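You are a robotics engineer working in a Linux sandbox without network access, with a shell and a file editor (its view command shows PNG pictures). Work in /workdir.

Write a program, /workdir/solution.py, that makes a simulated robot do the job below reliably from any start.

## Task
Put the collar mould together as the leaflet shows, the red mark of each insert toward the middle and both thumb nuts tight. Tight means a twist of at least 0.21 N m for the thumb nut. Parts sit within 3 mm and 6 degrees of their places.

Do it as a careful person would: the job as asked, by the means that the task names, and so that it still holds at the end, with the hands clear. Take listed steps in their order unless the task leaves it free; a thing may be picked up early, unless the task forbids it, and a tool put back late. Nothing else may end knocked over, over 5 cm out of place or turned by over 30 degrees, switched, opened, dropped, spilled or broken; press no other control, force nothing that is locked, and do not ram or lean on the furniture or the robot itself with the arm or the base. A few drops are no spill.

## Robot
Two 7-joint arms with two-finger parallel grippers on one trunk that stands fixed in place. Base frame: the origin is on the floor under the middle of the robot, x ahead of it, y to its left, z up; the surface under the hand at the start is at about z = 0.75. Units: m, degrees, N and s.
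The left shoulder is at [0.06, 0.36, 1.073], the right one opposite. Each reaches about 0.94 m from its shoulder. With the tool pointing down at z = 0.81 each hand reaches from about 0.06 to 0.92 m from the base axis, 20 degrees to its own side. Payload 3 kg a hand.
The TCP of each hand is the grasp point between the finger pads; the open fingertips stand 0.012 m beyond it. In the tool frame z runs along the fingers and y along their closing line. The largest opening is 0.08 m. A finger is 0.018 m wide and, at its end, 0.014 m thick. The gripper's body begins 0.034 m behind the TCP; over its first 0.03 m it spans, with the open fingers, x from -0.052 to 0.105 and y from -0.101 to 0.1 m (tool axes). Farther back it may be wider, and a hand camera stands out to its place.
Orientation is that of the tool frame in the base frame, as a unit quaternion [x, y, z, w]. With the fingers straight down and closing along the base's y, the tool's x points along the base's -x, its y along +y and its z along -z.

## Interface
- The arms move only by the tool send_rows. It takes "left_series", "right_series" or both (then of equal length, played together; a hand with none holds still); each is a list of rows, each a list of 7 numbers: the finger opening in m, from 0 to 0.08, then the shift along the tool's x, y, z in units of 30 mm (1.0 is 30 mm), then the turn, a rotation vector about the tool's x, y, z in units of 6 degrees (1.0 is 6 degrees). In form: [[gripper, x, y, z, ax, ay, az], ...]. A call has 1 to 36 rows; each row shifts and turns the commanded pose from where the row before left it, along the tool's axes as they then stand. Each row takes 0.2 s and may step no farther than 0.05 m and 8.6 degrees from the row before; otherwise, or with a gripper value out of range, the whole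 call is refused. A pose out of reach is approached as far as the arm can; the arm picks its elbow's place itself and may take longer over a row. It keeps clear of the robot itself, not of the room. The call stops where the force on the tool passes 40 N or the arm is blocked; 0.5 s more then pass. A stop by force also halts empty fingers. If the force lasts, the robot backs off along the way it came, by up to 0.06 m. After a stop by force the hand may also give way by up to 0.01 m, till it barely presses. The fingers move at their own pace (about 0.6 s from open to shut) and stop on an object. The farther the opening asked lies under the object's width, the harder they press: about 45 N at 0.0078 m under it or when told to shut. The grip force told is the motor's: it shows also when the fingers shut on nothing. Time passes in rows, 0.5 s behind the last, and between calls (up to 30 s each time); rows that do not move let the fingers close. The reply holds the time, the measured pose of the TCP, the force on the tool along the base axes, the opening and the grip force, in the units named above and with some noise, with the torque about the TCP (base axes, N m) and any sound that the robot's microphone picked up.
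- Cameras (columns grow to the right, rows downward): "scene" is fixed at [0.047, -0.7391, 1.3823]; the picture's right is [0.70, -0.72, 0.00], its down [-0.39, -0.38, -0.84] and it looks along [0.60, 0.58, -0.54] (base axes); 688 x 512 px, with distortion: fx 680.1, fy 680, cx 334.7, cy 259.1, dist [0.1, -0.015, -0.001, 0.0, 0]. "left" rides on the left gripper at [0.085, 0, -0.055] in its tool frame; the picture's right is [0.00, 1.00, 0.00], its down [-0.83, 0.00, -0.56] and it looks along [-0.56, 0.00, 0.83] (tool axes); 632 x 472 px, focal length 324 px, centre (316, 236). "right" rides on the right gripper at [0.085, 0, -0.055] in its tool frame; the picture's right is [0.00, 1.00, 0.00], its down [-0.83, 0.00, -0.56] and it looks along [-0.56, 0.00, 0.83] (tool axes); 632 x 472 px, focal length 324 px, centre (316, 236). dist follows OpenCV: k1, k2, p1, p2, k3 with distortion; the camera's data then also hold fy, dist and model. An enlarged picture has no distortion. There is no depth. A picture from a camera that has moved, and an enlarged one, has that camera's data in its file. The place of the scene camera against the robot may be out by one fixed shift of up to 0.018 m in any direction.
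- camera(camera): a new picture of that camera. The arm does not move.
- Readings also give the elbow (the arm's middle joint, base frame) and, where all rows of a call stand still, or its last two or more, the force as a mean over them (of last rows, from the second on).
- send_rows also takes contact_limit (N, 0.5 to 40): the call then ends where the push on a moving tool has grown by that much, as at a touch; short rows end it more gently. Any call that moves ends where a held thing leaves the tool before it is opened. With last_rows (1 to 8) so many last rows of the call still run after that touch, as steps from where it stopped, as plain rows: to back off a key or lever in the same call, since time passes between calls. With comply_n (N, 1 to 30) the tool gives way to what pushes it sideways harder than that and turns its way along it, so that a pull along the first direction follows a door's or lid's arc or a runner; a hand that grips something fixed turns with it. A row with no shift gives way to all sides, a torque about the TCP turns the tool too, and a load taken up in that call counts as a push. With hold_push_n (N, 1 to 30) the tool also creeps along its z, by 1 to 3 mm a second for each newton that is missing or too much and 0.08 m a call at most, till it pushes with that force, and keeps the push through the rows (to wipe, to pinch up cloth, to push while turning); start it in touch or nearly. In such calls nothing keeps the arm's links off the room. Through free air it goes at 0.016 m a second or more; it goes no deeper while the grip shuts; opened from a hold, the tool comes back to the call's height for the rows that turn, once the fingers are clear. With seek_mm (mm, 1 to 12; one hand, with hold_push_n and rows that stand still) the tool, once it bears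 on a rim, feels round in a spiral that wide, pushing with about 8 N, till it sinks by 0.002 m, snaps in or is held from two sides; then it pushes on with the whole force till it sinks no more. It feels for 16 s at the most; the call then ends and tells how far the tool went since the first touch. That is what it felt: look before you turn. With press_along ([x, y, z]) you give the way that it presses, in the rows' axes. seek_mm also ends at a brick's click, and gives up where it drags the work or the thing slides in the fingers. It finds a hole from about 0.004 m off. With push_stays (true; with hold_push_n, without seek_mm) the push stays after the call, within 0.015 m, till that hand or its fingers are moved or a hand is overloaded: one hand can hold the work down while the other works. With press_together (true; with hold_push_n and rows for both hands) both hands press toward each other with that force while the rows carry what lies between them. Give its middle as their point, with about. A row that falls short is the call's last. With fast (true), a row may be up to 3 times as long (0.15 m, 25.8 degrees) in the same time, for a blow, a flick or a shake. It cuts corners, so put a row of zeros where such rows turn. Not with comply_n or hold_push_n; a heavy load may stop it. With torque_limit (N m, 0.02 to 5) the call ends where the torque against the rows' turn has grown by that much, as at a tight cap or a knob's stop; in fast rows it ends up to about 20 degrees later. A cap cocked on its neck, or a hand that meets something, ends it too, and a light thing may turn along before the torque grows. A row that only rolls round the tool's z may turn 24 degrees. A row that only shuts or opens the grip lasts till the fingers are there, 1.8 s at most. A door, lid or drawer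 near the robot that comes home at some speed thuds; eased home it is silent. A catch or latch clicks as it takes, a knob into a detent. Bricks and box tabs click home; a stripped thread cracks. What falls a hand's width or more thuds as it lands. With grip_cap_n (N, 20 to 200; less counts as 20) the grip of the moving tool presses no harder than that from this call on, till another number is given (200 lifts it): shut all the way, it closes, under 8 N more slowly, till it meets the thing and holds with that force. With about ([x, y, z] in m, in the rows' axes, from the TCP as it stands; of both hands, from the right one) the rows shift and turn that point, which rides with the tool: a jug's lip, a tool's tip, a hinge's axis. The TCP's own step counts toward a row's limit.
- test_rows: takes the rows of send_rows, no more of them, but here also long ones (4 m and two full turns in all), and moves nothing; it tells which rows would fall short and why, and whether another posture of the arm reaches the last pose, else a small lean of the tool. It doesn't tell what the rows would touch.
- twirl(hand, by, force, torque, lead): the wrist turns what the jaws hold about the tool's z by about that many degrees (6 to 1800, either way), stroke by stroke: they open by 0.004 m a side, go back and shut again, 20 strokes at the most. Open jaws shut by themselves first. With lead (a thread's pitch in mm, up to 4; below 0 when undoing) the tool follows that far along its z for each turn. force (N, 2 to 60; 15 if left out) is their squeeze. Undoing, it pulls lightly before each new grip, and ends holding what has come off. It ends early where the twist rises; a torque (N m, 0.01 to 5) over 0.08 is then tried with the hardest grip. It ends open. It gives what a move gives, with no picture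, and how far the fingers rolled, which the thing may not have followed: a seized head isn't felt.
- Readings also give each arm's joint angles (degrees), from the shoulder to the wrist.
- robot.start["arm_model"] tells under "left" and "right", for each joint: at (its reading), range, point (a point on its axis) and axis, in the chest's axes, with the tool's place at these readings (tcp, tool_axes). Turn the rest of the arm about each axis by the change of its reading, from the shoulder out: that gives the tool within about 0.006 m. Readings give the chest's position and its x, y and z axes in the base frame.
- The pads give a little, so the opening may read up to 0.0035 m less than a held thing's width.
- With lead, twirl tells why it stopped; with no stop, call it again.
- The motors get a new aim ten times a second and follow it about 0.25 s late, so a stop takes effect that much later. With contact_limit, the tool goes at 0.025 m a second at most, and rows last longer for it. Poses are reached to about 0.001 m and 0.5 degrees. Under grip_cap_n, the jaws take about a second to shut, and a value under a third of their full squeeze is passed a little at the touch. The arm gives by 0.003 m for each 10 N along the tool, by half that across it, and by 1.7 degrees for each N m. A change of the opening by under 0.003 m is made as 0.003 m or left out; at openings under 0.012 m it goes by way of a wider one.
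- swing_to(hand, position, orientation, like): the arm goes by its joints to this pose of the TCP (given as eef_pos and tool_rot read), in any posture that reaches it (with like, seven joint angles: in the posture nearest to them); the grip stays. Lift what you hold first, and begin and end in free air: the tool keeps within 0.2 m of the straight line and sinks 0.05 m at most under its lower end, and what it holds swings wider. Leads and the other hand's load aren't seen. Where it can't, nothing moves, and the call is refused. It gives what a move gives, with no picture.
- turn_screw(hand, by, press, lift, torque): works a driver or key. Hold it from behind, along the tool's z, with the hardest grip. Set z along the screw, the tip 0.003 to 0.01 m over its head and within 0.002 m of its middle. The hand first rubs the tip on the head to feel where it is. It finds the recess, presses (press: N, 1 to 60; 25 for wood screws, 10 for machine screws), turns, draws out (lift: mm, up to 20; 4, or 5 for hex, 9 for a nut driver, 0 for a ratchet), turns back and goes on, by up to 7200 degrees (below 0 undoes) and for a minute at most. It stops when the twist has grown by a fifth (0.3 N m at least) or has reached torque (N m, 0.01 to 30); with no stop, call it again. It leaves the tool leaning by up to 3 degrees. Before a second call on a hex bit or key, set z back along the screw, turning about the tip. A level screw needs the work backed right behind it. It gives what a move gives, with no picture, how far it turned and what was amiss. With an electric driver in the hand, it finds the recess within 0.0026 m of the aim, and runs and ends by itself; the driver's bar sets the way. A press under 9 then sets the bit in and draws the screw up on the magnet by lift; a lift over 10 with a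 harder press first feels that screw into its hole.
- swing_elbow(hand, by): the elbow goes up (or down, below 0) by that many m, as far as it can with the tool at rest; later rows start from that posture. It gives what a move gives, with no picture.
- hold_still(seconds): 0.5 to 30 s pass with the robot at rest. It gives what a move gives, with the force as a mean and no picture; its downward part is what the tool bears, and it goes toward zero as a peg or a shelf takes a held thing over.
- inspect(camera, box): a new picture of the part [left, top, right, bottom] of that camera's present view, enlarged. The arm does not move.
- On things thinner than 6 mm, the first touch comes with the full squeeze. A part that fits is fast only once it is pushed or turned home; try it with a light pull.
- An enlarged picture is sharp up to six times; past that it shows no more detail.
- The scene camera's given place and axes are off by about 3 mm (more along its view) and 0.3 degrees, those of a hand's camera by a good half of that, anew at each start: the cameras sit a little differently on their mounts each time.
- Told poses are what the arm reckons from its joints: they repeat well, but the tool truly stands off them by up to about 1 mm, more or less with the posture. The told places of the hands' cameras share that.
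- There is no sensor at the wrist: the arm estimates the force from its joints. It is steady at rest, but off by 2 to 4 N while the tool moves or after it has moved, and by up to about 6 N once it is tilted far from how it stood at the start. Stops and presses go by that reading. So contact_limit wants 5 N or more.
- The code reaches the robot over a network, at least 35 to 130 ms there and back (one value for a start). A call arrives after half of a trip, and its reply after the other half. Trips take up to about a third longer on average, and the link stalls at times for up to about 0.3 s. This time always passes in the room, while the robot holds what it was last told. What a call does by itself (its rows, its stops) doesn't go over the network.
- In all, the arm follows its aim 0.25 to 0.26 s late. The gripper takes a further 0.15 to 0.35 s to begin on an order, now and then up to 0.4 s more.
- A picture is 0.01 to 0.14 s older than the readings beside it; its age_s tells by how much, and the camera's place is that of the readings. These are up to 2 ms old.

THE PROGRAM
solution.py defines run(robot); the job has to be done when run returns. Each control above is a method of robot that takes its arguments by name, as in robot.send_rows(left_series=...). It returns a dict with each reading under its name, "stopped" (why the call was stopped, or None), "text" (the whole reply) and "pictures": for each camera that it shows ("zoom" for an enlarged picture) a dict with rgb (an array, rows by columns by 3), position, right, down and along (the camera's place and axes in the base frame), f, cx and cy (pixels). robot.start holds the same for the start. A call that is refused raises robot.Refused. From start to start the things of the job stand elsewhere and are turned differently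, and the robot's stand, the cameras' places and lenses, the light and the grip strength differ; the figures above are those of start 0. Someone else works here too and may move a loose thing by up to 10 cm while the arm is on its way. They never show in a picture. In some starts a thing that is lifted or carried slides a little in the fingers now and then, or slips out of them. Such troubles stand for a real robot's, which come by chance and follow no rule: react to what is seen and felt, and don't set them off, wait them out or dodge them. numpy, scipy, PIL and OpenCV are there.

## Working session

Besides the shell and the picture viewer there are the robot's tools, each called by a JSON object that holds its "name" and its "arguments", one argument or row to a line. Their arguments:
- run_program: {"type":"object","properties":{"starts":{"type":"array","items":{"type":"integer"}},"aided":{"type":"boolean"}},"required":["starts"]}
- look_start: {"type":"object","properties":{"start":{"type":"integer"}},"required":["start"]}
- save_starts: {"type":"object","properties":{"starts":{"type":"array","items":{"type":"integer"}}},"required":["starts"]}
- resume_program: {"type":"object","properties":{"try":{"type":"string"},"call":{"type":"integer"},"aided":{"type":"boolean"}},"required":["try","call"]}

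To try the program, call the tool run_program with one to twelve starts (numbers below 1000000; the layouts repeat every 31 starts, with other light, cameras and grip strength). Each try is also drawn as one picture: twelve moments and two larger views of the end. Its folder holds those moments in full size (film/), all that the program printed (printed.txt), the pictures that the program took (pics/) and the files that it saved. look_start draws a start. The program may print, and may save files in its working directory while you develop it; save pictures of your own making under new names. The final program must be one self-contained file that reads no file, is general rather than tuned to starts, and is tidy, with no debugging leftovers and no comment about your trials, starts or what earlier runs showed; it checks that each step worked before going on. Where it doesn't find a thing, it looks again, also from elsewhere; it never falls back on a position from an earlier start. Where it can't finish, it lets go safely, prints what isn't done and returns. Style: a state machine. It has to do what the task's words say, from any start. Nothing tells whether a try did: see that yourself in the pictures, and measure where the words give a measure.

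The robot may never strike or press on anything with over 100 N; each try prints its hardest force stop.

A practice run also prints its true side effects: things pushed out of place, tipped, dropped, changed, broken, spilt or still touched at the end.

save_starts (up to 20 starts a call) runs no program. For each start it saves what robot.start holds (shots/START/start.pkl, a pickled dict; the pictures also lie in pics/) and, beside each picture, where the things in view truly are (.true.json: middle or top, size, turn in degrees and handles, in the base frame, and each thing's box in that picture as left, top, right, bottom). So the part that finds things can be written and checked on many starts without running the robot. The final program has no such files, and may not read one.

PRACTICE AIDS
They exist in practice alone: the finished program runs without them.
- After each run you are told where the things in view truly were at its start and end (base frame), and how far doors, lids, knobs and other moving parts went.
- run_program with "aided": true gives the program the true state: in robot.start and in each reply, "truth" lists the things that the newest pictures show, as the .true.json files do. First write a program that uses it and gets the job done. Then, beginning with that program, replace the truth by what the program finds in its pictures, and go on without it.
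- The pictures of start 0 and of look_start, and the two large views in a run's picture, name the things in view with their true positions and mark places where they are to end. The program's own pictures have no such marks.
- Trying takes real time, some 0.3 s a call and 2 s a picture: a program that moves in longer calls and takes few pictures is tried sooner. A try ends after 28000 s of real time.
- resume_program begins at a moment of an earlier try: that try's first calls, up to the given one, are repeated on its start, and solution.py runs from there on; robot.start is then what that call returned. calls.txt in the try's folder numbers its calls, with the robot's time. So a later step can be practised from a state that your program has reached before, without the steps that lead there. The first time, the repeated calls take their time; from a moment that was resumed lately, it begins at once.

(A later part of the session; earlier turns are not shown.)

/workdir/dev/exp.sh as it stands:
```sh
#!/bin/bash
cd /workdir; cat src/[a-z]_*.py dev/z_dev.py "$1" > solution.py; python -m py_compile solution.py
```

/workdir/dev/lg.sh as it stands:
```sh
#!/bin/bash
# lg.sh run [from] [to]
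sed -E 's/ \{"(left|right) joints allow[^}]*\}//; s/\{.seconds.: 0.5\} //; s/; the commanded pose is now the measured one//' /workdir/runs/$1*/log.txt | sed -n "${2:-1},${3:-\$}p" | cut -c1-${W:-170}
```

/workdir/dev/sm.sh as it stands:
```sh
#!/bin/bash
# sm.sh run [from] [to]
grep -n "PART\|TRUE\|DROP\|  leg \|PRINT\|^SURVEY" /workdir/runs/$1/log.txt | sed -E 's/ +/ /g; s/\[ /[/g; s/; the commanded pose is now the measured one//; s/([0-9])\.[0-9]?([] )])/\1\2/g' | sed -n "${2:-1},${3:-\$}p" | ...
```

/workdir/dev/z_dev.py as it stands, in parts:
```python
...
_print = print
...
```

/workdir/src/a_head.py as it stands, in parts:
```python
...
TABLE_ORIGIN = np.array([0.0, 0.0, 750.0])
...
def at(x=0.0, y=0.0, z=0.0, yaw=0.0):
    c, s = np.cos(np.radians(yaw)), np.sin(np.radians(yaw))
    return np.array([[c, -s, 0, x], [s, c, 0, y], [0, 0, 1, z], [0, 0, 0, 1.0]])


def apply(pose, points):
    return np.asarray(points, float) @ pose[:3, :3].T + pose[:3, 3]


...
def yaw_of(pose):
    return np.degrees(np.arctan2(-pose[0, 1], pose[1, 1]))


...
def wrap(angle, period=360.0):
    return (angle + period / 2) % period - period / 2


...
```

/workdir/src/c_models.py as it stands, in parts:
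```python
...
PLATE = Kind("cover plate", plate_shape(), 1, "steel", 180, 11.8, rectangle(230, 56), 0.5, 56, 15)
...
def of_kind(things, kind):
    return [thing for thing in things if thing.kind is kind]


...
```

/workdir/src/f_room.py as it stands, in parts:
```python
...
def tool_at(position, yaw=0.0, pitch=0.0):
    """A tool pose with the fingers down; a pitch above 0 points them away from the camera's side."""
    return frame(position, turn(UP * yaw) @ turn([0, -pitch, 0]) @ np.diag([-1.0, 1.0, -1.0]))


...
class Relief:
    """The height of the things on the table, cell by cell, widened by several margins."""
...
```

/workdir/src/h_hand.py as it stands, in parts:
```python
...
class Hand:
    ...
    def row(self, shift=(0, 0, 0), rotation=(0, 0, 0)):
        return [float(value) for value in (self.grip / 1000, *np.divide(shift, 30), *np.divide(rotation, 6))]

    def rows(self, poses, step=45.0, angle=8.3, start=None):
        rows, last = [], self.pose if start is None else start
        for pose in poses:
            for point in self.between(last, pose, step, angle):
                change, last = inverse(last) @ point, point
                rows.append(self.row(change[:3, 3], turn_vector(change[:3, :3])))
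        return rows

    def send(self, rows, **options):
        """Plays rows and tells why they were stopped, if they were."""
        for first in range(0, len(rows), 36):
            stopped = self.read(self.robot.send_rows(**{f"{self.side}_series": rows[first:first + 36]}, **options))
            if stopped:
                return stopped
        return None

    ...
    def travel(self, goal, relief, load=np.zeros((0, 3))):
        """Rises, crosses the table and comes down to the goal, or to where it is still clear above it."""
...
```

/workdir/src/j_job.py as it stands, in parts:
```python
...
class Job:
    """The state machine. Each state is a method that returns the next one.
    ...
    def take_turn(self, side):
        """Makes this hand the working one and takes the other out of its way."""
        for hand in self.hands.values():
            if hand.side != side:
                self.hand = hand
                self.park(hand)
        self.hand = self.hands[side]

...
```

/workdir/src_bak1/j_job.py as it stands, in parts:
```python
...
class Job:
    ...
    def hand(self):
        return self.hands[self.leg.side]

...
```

View /workdir/dev/v.png

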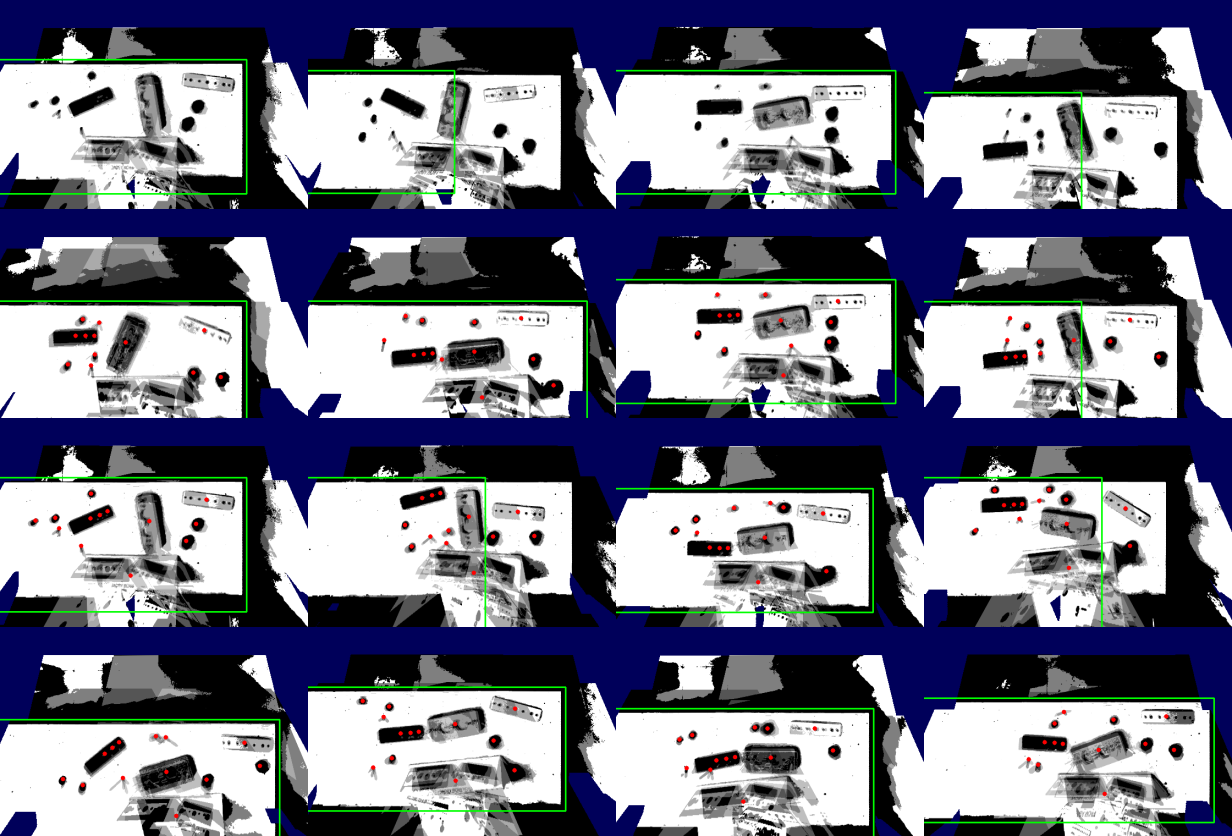

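```bash
cd /workdir && W=150 dev/lg.sh 030_start6 16 27; W=150 dev/lg.sh 030_start5 216 226; W=140 dev/sm.sh 030_start5 23 36; grep -n "force\|40 N" runs/030_start6/log.txt | head -3 | cut -c1-250; W=150 dev/sm.sh 030_start9 12 50 | grep -v "in its place\|SURVEY"
```

```text
  leg mould base left cost 0.4 grasp (742.0 4.9 44.0 y-90.9 t0.0) goal (697.0 4.9 0.0 y89.1 t0.0) table
APPROACH t=25 call 15
  #16 28.6 l send_12  (741.7 6.3 93.0 y-91.0 t0.3) o29.9 g0 F[-2  0  1] T-0.14 el[347 242 426]  
  #17 29.4 l send_1  (741.6 5.1 89.0 y-91.0 t0.2) o29.9 g0 F[0 0 1] T-0.03 el[348 242 422]  
  #18 30.5 l hold_0 (741.7 5.3 89.1 y-91.0 t0.2) o29.9 g0 F[0 0 1] T-0.02 el[348 242 422]  
    fit v[8] n522 (743.1 4.4 -0.6 y89.7 t0.0) moved [-0.4 -1.2 -0.6] share 0.93
GRASP t=30 call 19
  #20 32.2 l send_4  (742.8 3.9 47.8 y-90.5 t0.3) o29.9 g0 F[0 1 1] T-0.12 el[353 236 397]  
  #21 33.8 l send_1 {'contact_limit': 9} (743.4 4.8 42.4 y-89.8 t0.1) o29.9 g0 F[0 1 2] T-0.02 el[354 237 393]  
  #22 34.8 l send_1  (742.9 4.7 42.4 y-90.3 t0.0) o26.5 g0 F[0 1 0] T-0.09 el[354 237 394] stopped in row 1 (left hand): the force on the tool passed 
PRINT grasp: the fingers did not take the mould base
RECOVER t=35 call 22
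  leg core pin left cost 6.5 grasp (510.3 -76.4 13.0 y-7.7 t0.0) goal (491.3 -244.4 4.5 y-120.0 t90.0) table
APPROACH t=212 call 162
  #163 216.3 l send_13  (509.3 -75.2 64.5 y-7.9 t0.1) o52.8 g0 F[ 0  1 -2] T-0.01 el[249 200 536]  
  #164 217.4 l hold_0 (509.2 -75.1 64.4 y-7.9 t0.1) o52.8 g0 F[ 0  1 -2] T0.01 el[249 200 536]  
    fit v[44, 45] n96 (513.4 -56.0 4.6 y-98.0 t90.0) moved [0.  0.2 0.1] share 0.68
GRASP t=217 call 166
  #167 219.2 l send_3  (510.9 -76.0 30.0 y-7.9 t0.1) o52.8 g0 F[ 0  1 -2] T-0.02 el[261 189 516]  
  #168 220.5 l send_4 {'contact_limit': 9} (510.1 -76.3 13.2 y-7.9 t0.1) o52.8 g0 F[ 1  1 -1] T0.14 el[266 184 506]  
  #169 221.9 l send_1  (509.9 -76.4 13.1 y-7.9 t0.1) o0.0 g28 F[ 1  1 -1] T0.12 el[266 184 506]  
PRINT grasp: the fingers did not take the core pin
RECOVER t=222 call 169
280: PART case 3 core pin tilt 91 bearing -98 at [474 5 4] in base [58 106 4] truth off [0 -0 0] tilt 90
285: leg core pin left cost 5 grasp (474 5 13 y-97 t0) goal (590 275 4 y-60 t90) table
313: PART case 4 core pin tilt 84 bearing 123 at [600 257 5] in base [281 -63 5] truth off [0 0 -1] tilt 90
318: leg core pin left cost 0 grasp (608 244 15 y-57 t44) goal (583 4 23 y-4 t0) seat
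352:PRINT the core pin is in its place
358: leg guide pin right cost 0 grasp (560 -355 37 y105 t0) goal (604 -104 16 y-4 t0) seat
387:PRINT the guide pin is in its place
391: leg guide pin right cost 0 grasp (789 -402 37 y105 t0) goal (575 41 16 y-4 t0) seat
422:PRINT the guide pin is in its place
427: leg cover plate left cost 0 grasp (521 240 15 y-105 t0) goal (590 -31 42 y100 t0) seat
441:DROP cover plate end tool in base [-1 63 67]
442:PRINT carry: slip
447:SURVEY t=452 call 344
449:PRINT survey: the left hand did not get through: stopped in row 8 (left hand): the arm was blocked (forearm on something outside)
25:  #22 34.8 l send_1  (742.9 4.7 42.4 y-90.3 t0.0) o26.5 g0 F[0 1 0] T-0.09 el[354 237 394] stopped in row 1 (left hand): the force on the tool passed its limit at 40 N (the readings are from after the stop); the commanded pose is now the measured 
28:  #23 36.3 l send_1  (742.9 4.4 43.4 y-90.3 t0.0) o40.5 g0 F[0 1 0] T-0.19 el[354 237 395]  {'stops so far': '1, the hardest at 40 N'}
29:  #24 37.9 l send_4  (743.4 5.0 87.7 y-90.3 t0.0) o40.5 g0 F[0 0 0] T-0.21 el[348 241 420]  {'stops so far': '1, the hardest at 40 N'}
174:PRINT carry: slip
195: TRUE core pin [696 61 36] in base [-35 -0 36 ] tilt 0
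196: TRUE core pin [544 -4 5] in base [-44 165 5 ] tilt 90
213: PART case 0 core pin None at [652 147 34] in base [60 11 34] truth off [43 -86 1] tilt 0
223: PART case 1 core pin tilt 90 bearing 112 at [544 -4 5] in base [-45 165 5] truth off [-0 0 -0] tilt 90
229: leg core pin right cost 1 grasp (538 10 15 y111 t50) goal (671 128 23 y4 t0) seat
264: leg guide pin left cost 0 grasp (536 -65 37 y-75 t0) goal (708 24 16 y4 t0) seat
299: leg guide pin right cost 2 grasp (751 -224 37 y75 t10) goal (658 164 16 y4 t0) seat
319:DROP guide pin aim tool in base [74 -1 120]
320:PRINT lower: slip
349: leg cover plate left cost 0 grasp (556 402 15 y-90 t0) goal (683 94 42 y109 t0) seat
370:DROP cover plate aim tool in base [-0 63 67]
371:PRINT lower: slip
392: TRUE thumb nut [567 162 10] in base [103 87 10 ] tilt 5
393: TRUE thumb nut [589 -106 9] in base [-156 157 9 ] tilt 0
409: PART case 2 thumb nut None at [687 62 54] in base [-31 7 54] truth off [-120 99 -44] tilt 5
417: PART case 3 thumb nut tilt 39 bearing -179 at [666 130 43] in base [39 4 43] truth off [-99 31 -33] tilt 5
420:PRINT no cover plate is found where a hand can take it
445: TRUE cover plate [606 65 16] in base [-1 83 16 ] tilt 5
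446: TRUE thumb nut [567 162 10] in base [103 87 10 ] tilt 5
447: TRUE thumb nut [589 -106 9] in base [-156 157 9 ] tilt 0
463: PART case 4 cover plate None at [630 563 8] in base [458 -108 8] truth off [-24 -498 7] tilt 5
471: PART case 5 cover plate None at [660 93 38] in base [6 22 38] truth off [-54 -28 -22] tilt 5
480: PART case 6 cover plate None at [670 -148 25] in base [-224 95 25] truth off [-64 213 -9] tilt 5
488: PART case 7 cover plate tilt 5 bearing 113 at [606 64 15] in base [-2 82 15] truth off [-0 0 0] tilt 5
496: PART case 8 thumb nut tilt 39 bearing -130 at [667 124 43] in base [32 5 43] truth off [-100 37 -33] tilt 5
499:PRINT no cover plate is found where a hand can take it
502:PRINT not done: placing a cover plate, placing a sprue bush, placing a thumb nut, placing a thumb nut, tightening a thumb nut, tightening a thumb 
```

```bash
cd /workdir && cat > dev/x9.py <<'EOF'

def _truth(job, name):
    r = job.robot.camera(camera=job.hand.side)
    return [(np.round(np.array(t['centre']) * 1000 - TABLE_ORIGIN).tolist(), t['yaw'], t['tilt']) for t in r['truth'] if t['name'] == name]
def _c(self):
    plate = of_kind(self.things, PLATE)[0]; self.take_turn('left'); hand = self.hand
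    way = plate.pose[:3, 1] * np.sign(plate.pose[0, 1])
    for push, sign in ((12, 1), (20, -1), (30, 1), (20, -1)):
        hand.grip = 0.0
        yaw = yaw_of(plate.pose); yaw = yaw if abs(wrap(yaw + 45)) < 90 else yaw + 180
        top = tool_at(apply(plate.pose, (0, 0, 24)), yaw)
        hand.travel(at(z=30) @ top, Relief(self.things)); a = _truth(self, 'cover plate')
        hand.send(hand.rows([at(z=-3) @ top], 5), contact_limit=8)
        hand.send([hand.row()] * 4, hold_push_n=push)
        hand.send(hand.rows([at(*way * sign * 30) @ hand.pose], 3), hold_push_n=push)
        hand.send(hand.rows([at(z=30) @ hand.pose], 10))
        b = _truth(self, 'cover plate'); _print(push, a, b)
        plate.pose = at(*b[0][0][:2], 0, b[0][1])
    return self.finish
_c.__name__ = 'choose'; Job.choose = _c
EOF
dev/exp.sh dev/x9.py
```

```text
(no output)
```

{"name": "run_program", "arguments": {
  "starts": [0,12],
  "aided": true
}}

```text
start 0: the program ran to its end; ended at 65 s after 47 calls; force stops 2, the hardest at 40 N; side effects: none; picture: runs/031_start0/film.png
truly, at the start (base frame, m): mould base middle [0.618, -0.022, 0.785], turned -171.0 degrees; cavity insert middle [0.708, 0.147, 0.763], turned -9.0 degrees; core pin middle [0.574, -0.211, 0.774], turned -67.0 degrees; guide pin middle [0.652, -0.431, 0.77], turned 163.0 degrees; cavity insert middle [0.631, 0.192, 0.763], turned 97.0 degrees; core pin middle [0.59, -0.246, 0.774], turned -67.0 degrees; guide pin middle [0.73, -0.332, 0.77], turned 75.0 degrees; cover plate middle [0.522, 0.239, 0.756], turned -98.0 degrees; sprue bush middle [0.617, -0.54, 0.761], turned -39.0 degrees; thumb nut middle [0.493, -0.287, 0.759], turned 87.0 degrees; thumb nut middle [0.603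, -0.449, 0.759], turned -137.0 degrees; pin block middle [0.607, -0.288, 0.758], turned -67.0 degrees; leaflet middle [0.865, -0.107, 0.883], turned -91.0 degrees
truly, at the end (base frame, m): mould base middle [0.618, -0.022, 0.785], turned -171.0 degrees; cavity insert middle [0.708, 0.147, 0.763], turned -9.0 degrees; core pin middle [0.574, -0.211, 0.774], turned -67.0 degrees; guide pin middle [0.652, -0.431, 0.77], turned 163.0 degrees; cavity insert middle [0.631, 0.192, 0.763], turned 97.0 degrees; core pin middle [0.59, -0.246, 0.774], turned -67.0 degrees; guide pin middle [0.73, -0.332, 0.77], turned 75.0 degrees; cover plate middle [0.48, 0.244, 0.756], turned -97.0 degrees; sprue bush middle [0.617, -0.54, 0.761], turned -39.0 degrees; thumb nut middle [0.493, -0.287, 0.759], turned 87.0 degrees; thumb nut middle [0.603, -0.449, 0.759], turned -137.0 degrees; pin block middle [0.607, -0.288, 0.758], turned -67.0 degrees; leaflet middle [0.865, -0.107, 0.883], turned -91.0 degrees
12 [([522.0, 239.0, 6.0], -98.0, 0)] [([533.0, 238.0, 6.0], -97.0, 0)]
20 [([533.0, 238.0, 6.0], -97.0, 0)] [([507.0, 241.0, 6.0], -97.0, 0)]
30 [([507.0, 241.0, 6.0], -97.0, 0)] [([508.0, 241.0, 6.0], -97.0, 0)]
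20 [([508.0, 241.0, 6.0], -97.0, 0)] [([480.0, 244.0, 6.0], -97.0, 0)]
not done: placing a cavity insert, placing a cavity insert, placing a core pin, placing a core pin, placing a guide pin, placing a guide pin, placing a cover plate, placing a sprue bush, placing a thumb nut, placing a thumb nut, tightening a thumb nut, tightening a thumb nut
t=65

start 12: the program ran to its end; ended at 68 s after 47 calls; force stops 0; side effects: none; picture: runs/031_start12/film.png
truly, at the start (base frame, m): mould base middle [0.66, 0.171, 0.785], turned 168.0 degrees; cavity insert middle [0.739, 0.302, 0.763], turned 155.0 degrees; core pin middle [0.673, -0.013, 0.774], turned -82.0 degrees; guide pin middle [0.53, -0.137, 0.77], turned 67.0 degrees; cavity insert middle [0.756, 0.379, 0.763], turned 178.0 degrees; core pin middle [0.678, -0.051, 0.774], turned -82.0 degrees; guide pin middle [0.563, 0.049, 0.77], turned -89.0 degrees; cover plate middle [0.567, 0.45, 0.756], turned -96.0 degrees; sprue bush middle [0.797, -0.149, 0.761], turned 13.0 degrees; thumb nut middle [0.643, 0.042, 0.759], turned -160.0 degrees; thumb nut middle [0.581, -0.268, 0.759], turned -144.0 degrees; pin block middle [0.684, -0.096, 0.758], turned -82.0 degrees
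truly, at the end (base frame, m): mould base middle [0.66, 0.171, 0.785], turned 168.0 degrees; cavity insert middle [0.739, 0.302, 0.763], turned 155.0 degrees; core pin middle [0.673, -0.013, 0.774], turned -82.0 degrees; guide pin middle [0.53, -0.137, 0.77], turned 67.0 degrees; cavity insert middle [0.756, 0.379, 0.763], turned 178.0 degrees; core pin middle [0.678, -0.051, 0.774], turned -82.0 degrees; guide pin middle [0.563, 0.049, 0.77], turned -89.0 degrees; cover plate middle [0.568, 0.449, 0.756], turned -95.0 degrees; sprue bush middle [0.797, -0.149, 0.761], turned 13.0 degrees; thumb nut middle [0.643, 0.042, 0.759], turned -160.0 degrees; thumb nut middle [0.581, -0.268, 0.759], turned -144.0 degrees; pin block middle [0.684, -0.096, 0.758], turned -82.0 degrees
12 [([567.0, 450.0, 6.0], -96.0, 0)] [([597.0, 447.0, 6.0], -96.0, 0)]
20 [([597.0, 447.0, 6.0], -96.0, 0)] [([568.0, 449.0, 6.0], -96.0, 0)]
30 [([568.0, 449.0, 6.0], -96.0, 0)] [([597.0, 446.0, 6.0], -96.0, 0)]
20 [([597.0, 446.0, 6.0], -96.0, 0)] [([568.0, 449.0, 6.0], -95.0, 0)]
not done: placing a cavity insert, placing a cavity insert, placing a core pin, placing a core pin, placing a guide pin, placing a guide pin, placing a cover plate, placing a sprue bush, placing a thumb nut, placing a thumb nut, tightening a thumb nut, tightening a thumb nut
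t=68
```

```bash
cd /workdir && cat build.sh && wc -l src/* && cat src/a_head.py src/b_shape.py src/c_models.py
```

```text
#!/bin/bash
cd /workdir; cat src/[a-z]_*.py > solution.py
[ "$1" = final ] || cat dev/z_dev.py >> solution.py
python -m py_compile solution.py && python -m pyflakes solution.py 2>/dev/null | head
    72 src/a_head.py
   111 src/b_shape.py
   204 src/c_models.py
   214 src/d_view.py
   328 src/e_search.py
    84 src/f_room.py
   332 src/g_plan.py
   133 src/h_hand.py
   539 src/j_job.py
  2017 total
"""Puts the collar mould together with two arms, guided by the hand cameras.

Lengths are in millimetres and angles in degrees. The world frame is the robot's base
frame with z = 0 on the table. A pose is a 4 x 4 matrix.
"""
import itertools
from dataclasses import dataclass, replace
from functools import cached_property, lru_cache, partial

import cv2
import numpy as np
from scipy.spatial import ConvexHull
from scipy.spatial.transform import Rotation

TABLE_ORIGIN = np.array([0.0, 0.0, 750.0])
UP = np.array([0.0, 0.0, 1.0])


# ---------------------------------------------------------------- poses

def turn(vector):
    """Rotation matrix of a rotation vector given in degrees."""
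    return Rotation.from_rotvec(np.radians(vector)).as_matrix()


def turn_vector(matrix):
    return np.degrees(Rotation.from_matrix(matrix).as_rotvec())


def frame(position, rotation=np.eye(3)):
    result = np.eye(4)
    result[:3, :3], result[:3, 3] = rotation, position
    return result


def at(x=0.0, y=0.0, z=0.0, yaw=0.0):
    c, s = np.cos(np.radians(yaw)), np.sin(np.radians(yaw))
    return np.array([[c, -s, 0, x], [s, c, 0, y], [0, 0, 1, z], [0, 0, 0, 1.0]])


def apply(pose, points):
    return np.asarray(points, float) @ pose[:3, :3].T + pose[:3, 3]


def inverse(pose):
    return frame(-pose[:3, :3].T @ pose[:3, 3], pose[:3, :3].T)


def yaw_of(pose):
    return np.degrees(np.arctan2(-pose[0, 1], pose[1, 1]))


def tilt_of(pose):
    return np.degrees(np.arccos(np.clip(pose[2, 2], -1, 1)))


def wrap(angle, period=360.0):
    return (angle + period / 2) % period - period / 2


def heading(angle):
    return np.array([np.cos(np.radians(angle)), np.sin(np.radians(angle)), 0.0])


def span(a, b):
    """Distance along the table between two points."""
    return float(np.hypot(a[0] - b[0], a[1] - b[1]))


def unit(vectors):
    return vectors / (np.linalg.norm(vectors, axis=-1, keepdims=True) + 1e-9)


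# ---------------------------------------------------------------- shapes

def ring(radius, x=0.0, sides=24):
    angles = np.arange(sides) * 2 * np.pi / sides
    return np.stack([x + radius * np.cos(angles), radius * np.sin(angles)], 1)


def hexagon(across_flats, x=0.0):
    return ring(across_flats / np.sqrt(3), x, 6)


def rectangle(length, width, corner=0.0):
    a, b = length / 2, width / 2
    if not corner:
        return np.array([(a, b), (-a, b), (-a, -b), (a, -b)])
    half = np.array([(a, b - corner), (a - corner, b), (corner - a, b), (-a, b - corner)])
    return np.vstack([half, -half])


def lifted(outline, z):
    return np.column_stack([outline, np.full(len(outline), float(z))])


class Shape:
    """What a camera sees of a thing: its edges, its round stems and the solids that hide edges."""

    def __init__(self):
        self.points = np.zeros((0, 3))
        self.tangents = np.zeros((0, 3))
        self.sunken = np.zeros(0, bool)
        self.stems = []
        self.solids = []

    def _edges(self, points, tangents, sunken=False):
        self.points = np.vstack([self.points, points])
        self.tangents = np.vstack([self.tangents, np.broadcast_to(tangents, points.shape)])
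        self.sunken = np.append(self.sunken, np.full(len(points), sunken))
        return self

    def line(self, a, b, step=2.0, sunken=False):
        a, b = np.array(a, float), np.array(b, float)
        count = max(1, int(round(np.linalg.norm(b - a) / step)))
        share = (np.arange(count)[:, None] + 0.5) / count
        return self._edges(a + share * (b - a), unit(b - a), sunken)

    def loop(self, outline, z, step=2.0, sunken=False):
        corners = lifted(outline, z)
        for a, b in zip(corners, np.roll(corners, -1, 0)):
            self.line(a, b, step, sunken)
        return self

    def circle(self, diameter, z, x=0.0, count=24, sunken=False):
        rim = ring(1.0, 0.0, count)
        points = lifted(rim * diameter / 2 + [x, 0], z)
        return self._edges(points, lifted(rim[:, ::-1] * [-1, 1], 0), sunken)

    def solid(self, corners):
        corners = np.array(corners, float)
        planes = np.unique(np.round(ConvexHull(corners).equations, 6), axis=0)
        self.solids.append((corners, planes))
        return self

    def prism(self, outline, bottom, top):
        return self.solid(np.vstack([lifted(outline, bottom), lifted(outline, top)]))

    def stem(self, diameter, bottom, top, x=0.0):
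        self.stems.append((np.array([x, 0, bottom], float), np.array([x, 0, top], float), diameter / 2))
        return self.prism(ring(diameter / 2, x, 16), bottom, top)

    def add(self, other, pose, edges=True):
        if edges:
            self.points = np.vstack([self.points, apply(pose, other.points)])
            self.tangents = np.vstack([self.tangents, other.tangents @ pose[:3, :3].T])
            self.sunken = np.append(self.sunken, other.sunken)
            self.stems += [(apply(pose, a), apply(pose, b), r) for a, b, r in other.stems]
        self.solids += [(apply(pose, corners), planes @ inverse(pose)) for corners, planes in other.solids]
        return self

    def hides(self, points, eye, grown):
        """Which points lie behind or within the solids, seen from the eye."""
        hidden = np.zeros(len(points), bool)
        for _, planes in self.solids:
            start = points @ planes[:, :3].T + planes[:, 3] - grown
            end = planes[:, :3] @ eye + planes[:, 3] - grown
            crossing = start / np.where(np.abs(start - end) < 1e-9, 1e-9, start - end)
            enters = np.where(start > 0, np.where(end > 0, 2.0, crossing), 0.0).max(1)
            leaves = np.where((start <= 0) & (end > 0), crossing, 1.0).min(1)
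            hidden |= enters < leaves
        return hidden

    def seen_from(self, eye):
        """Edge points and tangents that the eye, given in the shape's frame, can see."""
        points, tangents, sunken = [self.points], [self.tangents], [self.sunken]
        for a, b, radius in self.stems:
            axis = unit(b - a)
            toward = (eye - a) - axis * ((eye - a) @ axis)
            near = min(1.0, radius / (np.linalg.norm(toward) + 1e-9))
            count = max(3, int(np.linalg.norm(b - a) / 1.5))
            share = (np.arange(count)[:, None] + 0.5) / count
            for side in (-1, 1) if near < 1 else ():
                out = near * unit(toward) + side * np.sqrt(1 - near ** 2) * np.cross(axis, unit(toward))
                points.append(a + share * (b - a) + radius * out)
                tangents.append(np.tile(axis, (count, 1)))
                sunken.append(np.zeros(count, bool))
        points, tangents, sunken = np.vstack(points), np.vstack(tangents), np.concatenate(sunken)
        visible = (sunken & (unit(eye - points)[:, 2] > 0.3)) | ~self.hides(points, eye, -0.4)
        return points[visible], tangents[visible]

    def corners(self):
        return np.vstack([corners for corners, _ in self.solids])


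# ---------------------------------------------------------------- the parts

def fingers(opening):
    """Both fingers in the tool's frame, with the edges of their pads."""
    shape = Shape()
    for side in (-1, 1):
        def point(x, y, z):
            return x, side * (opening / 2 + y), z
        shape.line(point(9, 1, 9.5), point(9, 13, 9.5), 0.7)
        shape.line(point(9, 9.25, 8.5), point(9, 9.25, -4.5), 1).line(point(9, 14.1, 8.5), point(9, 14.1, -4.5), 1)
        shape.line(point(9, 1, -5.3), point(9, 8, -5.3), 1).line(point(-9, 1, -5.3), point(-9, 5, -5.3), 1)
        shape.line(point(-9, 0, 0), point(-9, 0, -5), 1)
        shape.solid([point(x, y, z) for x in (-9, 9) for y in (0, 14.1) for z in (-5.3, 9.5)])
        shape.solid([point(x, y, -5.3) for x in (-9, 9) for y in (7, 16)]
                    + [point(x, y, -40) for x in (-13, 13) for y in (18, 36)])
    return shape


POCKET, GUIDE_HOLE, STUD = 36.3, 74.2, 98.3
CORE_HOLES = (-84.5, -45.0)
PIN_HEIGHT = 41.0
LEAFLET_SLOPE = 55.5
PRINTED_BUSH = (102.0, 26.6)


def base_shape():
    outline = rectangle(240, 96, 5)
    shape = Shape().loop(outline, 30, 3).prism(outline, 0, 30)
    for side in (-1, 1):
        shape.loop(hexagon(45.6, side * POCKET), 30).circle(13, 30, side * GUIDE_HOLE)
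        shape.stem(18, 30, 42, side * STUD).stem(7.9, 42, 69, side * STUD).circle(18, 42, side * STUD, 16)
        shape.line((-9, side * 2.4, 42), (9, side * 2.4, 42), 1.2)
    return shape.loop(rectangle(19, 16), 42).prism(rectangle(19, 16), 30, 42)


def insert_shape():
    shape = Shape().loop(hexagon(43.4), 25.5, 1.5).loop(hexagon(43.8), 0.3, 1.5).loop(hexagon(30.6), 25.5, 1.5)
    for corner in hexagon(43.9):
        shape.line((*corner, 2), (*corner, 24))
    return shape.circle(9.5, 18.4, sunken=True).circle(9.5, 0.2).prism(hexagon(43.6), 0.2, 25.4)


def pin_shape(diameter, tip):
    levels = ((tip, 0), (diameter, 3), (diameter, PIN_HEIGHT - 3), (tip, PIN_HEIGHT))
    shape = Shape().stem(diameter, 3, PIN_HEIGHT - 3)
    for width, z in levels:
        shape.circle(width, max(z, 0.3))
    return shape.solid(np.vstack([lifted(ring(width / 2, sides=8), z) for width, z in levels]))


def plate_shape():
    outline = rectangle(230, 55.6, 4)
    shape = Shape().loop(outline, 11.8, 3).circle(15.1, 11.8).prism(outline, 0, 11.6)
    for side in (-1, 1):
        shape.circle(10.9, 11.8, side * POCKET).circle(13.6, 11.8, side * GUIDE_HOLE).circle(10, 11.8, side * STUD)
    return shape


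def bush_shape():
    shape = Shape().circle(23, 22.8, count=48).circle(24, 12, count=48).circle(10.9, 22.8).circle(13.8, 1.2)
    return shape.circle(12, 0.2).stem(24, 12, 22.4).stem(13.8, 0.4, 12)


def nut_shape():
    shape = Shape().circle(30, 17.7, count=48).circle(30.4, 8.2, count=48).circle(8.4, 17.9, count=32, sunken=True)
    return shape.circle(17, 0.2, count=32).circle(8.4, 0.2).stem(30.5, 8.4, 17.3).stem(17, 0.2, 8.4)


def block_shape():
    shape = Shape().loop(rectangle(196, 52), 17, 3).prism(rectangle(196, 52), 0, 17)
    return shape.circle(13, 17)


def leaflet_shape():
    """The sloping sheet with its boldest print. Its foot runs along x, and it leans toward y."""
    sheet = Shape()
    sheet.add(Shape().loop(rectangle(172, 67, 3), 0, 5).loop(rectangle(164, 38), 0, 5), at(102, 47))
    sheet.add(Shape().circle(20, 0, -70.5, 12).circle(17, 0, 0, 12).circle(20, 0, 70.5, 12), at(102, 47))
    for a, b in (((-175, 52), (-175, 38)), ((-175, 38), (-48, 14)), ((-48, 14), (-31, 42))):
        sheet.line((*a, 0), (*b, 0), 4)
    shape = Shape().add(sheet, frame([0, 0, 0], turn([LEAFLET_SLOPE, 0, 0])))
    return shape.solid([(x, y, z) for x in (-213, 213) for y, z in ((0, 0), (195, 0), (195, 267), (183, 267))])


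@dataclass(frozen=True, eq=False)
class Kind:
    name: str
    shape: Shape
    count: int
    tint: str
    period: float           # turn after which its outline repeats; 0 for a round thing
    top: float              # height of the face by which it is recognised
    face: np.ndarray        # outline of that face
    doubt: float            # share of its edges that has to be found
    width: float = 0.0      # between the fingers
    hold: float = 0.0       # height of the grasp point above its foot
    sunk: float = 0.0       # length of its foot that the fingers have to leave free
    tilts: tuple = (0,)     # at which it can come to rest
    lean: float = 0.0       # from which it falls back on its foot

    @property
    def middle(self):
        return UP * self.shape.points[:, 2].max() / 2


BASE = Kind("mould base", base_shape(), 1, "steel", 180, 30, rectangle(240, 96, 5), 0.35, 18, 44)
BLOCK = Kind("pin block", block_shape(), 1, "blue", 180, 17, rectangle(196, 52), 0.45)
LEAFLET = Kind("leaflet", leaflet_shape(), 1, "copper", 360, 38.7, ring(6), 0.42)
PLATE = Kind("cover plate", plate_shape(), 1, "steel", 180, 11.8, rectangle(230, 56), 0.5, 56, 15)
INSERT = Kind("cavity insert", insert_shape(), 2, "brass", 60, 25.5, hexagon(43), 0.35, 44, 28, 4, (0, 90, 180), 30)
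NUT = Kind("thumb nut", nut_shape(), 2, "brass", 0, 17.8, ring(14), 0.3, 30.5, 19, 7, (0, 48, 90, 180), 18)
BUSH = Kind("sprue bush", bush_shape(), 1, "copper", 0, 22.8, ring(11), 0.3, 24, 26, 12, (0, 67, 90, 180), 9)
GUIDE_PIN = Kind("guide pin", pin_shape(11.95, 8.6), 2, "black", 0, 38, ring(4), 0.2, 12, 37, 20, (0, 90))
CORE_PIN = Kind("core pin", pin_shape(9.05, 5.7), 2, "steel", 0, 38, ring(4), 0.16, 9, 40, 20, (0, 90))
KINDS = (BASE, BLOCK, LEAFLET, PLATE, INSERT, NUT, BUSH, GUIDE_PIN, CORE_PIN)
PINS = (GUIDE_PIN, CORE_PIN)
END_FOR_END = frame(UP * PIN_HEIGHT, turn([180, 0, 0]))     # a pin is the same either way up
FLOORS = (0, 17, 30, 42, 54)    # the table and the tops of the pin block, the base, the inserts and the plate
PERCHES = (0, 8, 17, 24, 30, 36, 42, 48, 54, 62, 70)     # heights of the lowest point of a part that leans on them


def grounded(kind, rotation):
    """The pose of a part that is turned like this and rests on the table, its middle over the origin."""
    x, y, _ = rotation @ kind.middle
    return frame([-x, -y, -(kind.shape.corners() @ rotation[2]).min()], rotation)


@lru_cache(None)
def at_rest(kind, tilt):
    return grounded(kind, turn([0, tilt, 0]) @ turn(UP * 30 * (kind is INSERT and tilt == 90)))


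def bearing(pose):
    """The direction along the table in which a part's top leans or, if it does not lean, its yaw."""
    return np.degrees(np.arctan2(pose[1, 2], pose[0, 2])) if 25 < tilt_of(pose) < 155 else yaw_of(pose)


def settled(kind, pose):
    """A measured pose, put right on the floor and at the tilt at which the part evidently rests."""
    x, y, z = apply(pose, kind.middle)
    for floor, tilt in itertools.product(FLOORS, kind.tilts):
        rest = at(x, y, floor, bearing(pose)) @ at_rest(kind, tilt)
        if abs(tilt - tilt_of(pose)) < 6 and abs(apply(rest, kind.middle)[2] - z) < 2.5:
            return rest
    return pose


@dataclass(eq=False)
class Thing:
    kind: Kind
    pose: np.ndarray
    shape: Shape
    sure: bool = False      # it was seen closely from two sides

    @property
    def place(self):
        return self.pose[:3, 3]

    @property
    def middle(self):
        return apply(self.pose, self.kind.middle)

    @property
    def toppled(self):
        return tilt_of(self.pose) > 25


@dataclass(eq=False)
class Seat:
    """A part's place in the mould."""
    kind: Kind
    offset: np.ndarray      # in the base's frame
    entry: float            # height of the part's foot at which it meets the mould
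    host: object = None     # the seat of the part that has the hole for it
    filled: bool = False
    tight: bool = False


def leaflet_steps():
    inserts = [Seat(INSERT, at(side * POCKET, 0, 16, 90 + side * 90), 30) for side in (-1, 1)]
    plate = Seat(PLATE, at(0, 0, 42), 70)
    return (inserts + [Seat(CORE_PIN, insert.offset, 35, insert) for insert in inserts]
            + [Seat(GUIDE_PIN, at(side * GUIDE_HOLE, 0, 16), 30) for side in (-1, 1)]
            + [plate, Seat(BUSH, at(0, 0, 42), 54, plate)]
            + [Seat(NUT, at(side * STUD, 0, 63), 70) for side in (-1, 1)])


def of_kind(things, kind):
    return [thing for thing in things if thing.kind is kind]


def unmoved(kind, before, after):
    return any(span(a.place, b.place) < 5 for a in of_kind(before, kind) for b in of_kind(after, kind))


def among(shape, pose, others):
    """A shape at this pose, with the things around it that may hide its edges."""
    result = Shape().add(shape, np.eye(4))
    for other in others:
        if span(other.place, pose[:3, 3]) < 260:
            result.add(other.shape, inverse(pose) @ other.pose, edges=False)
    return result
```

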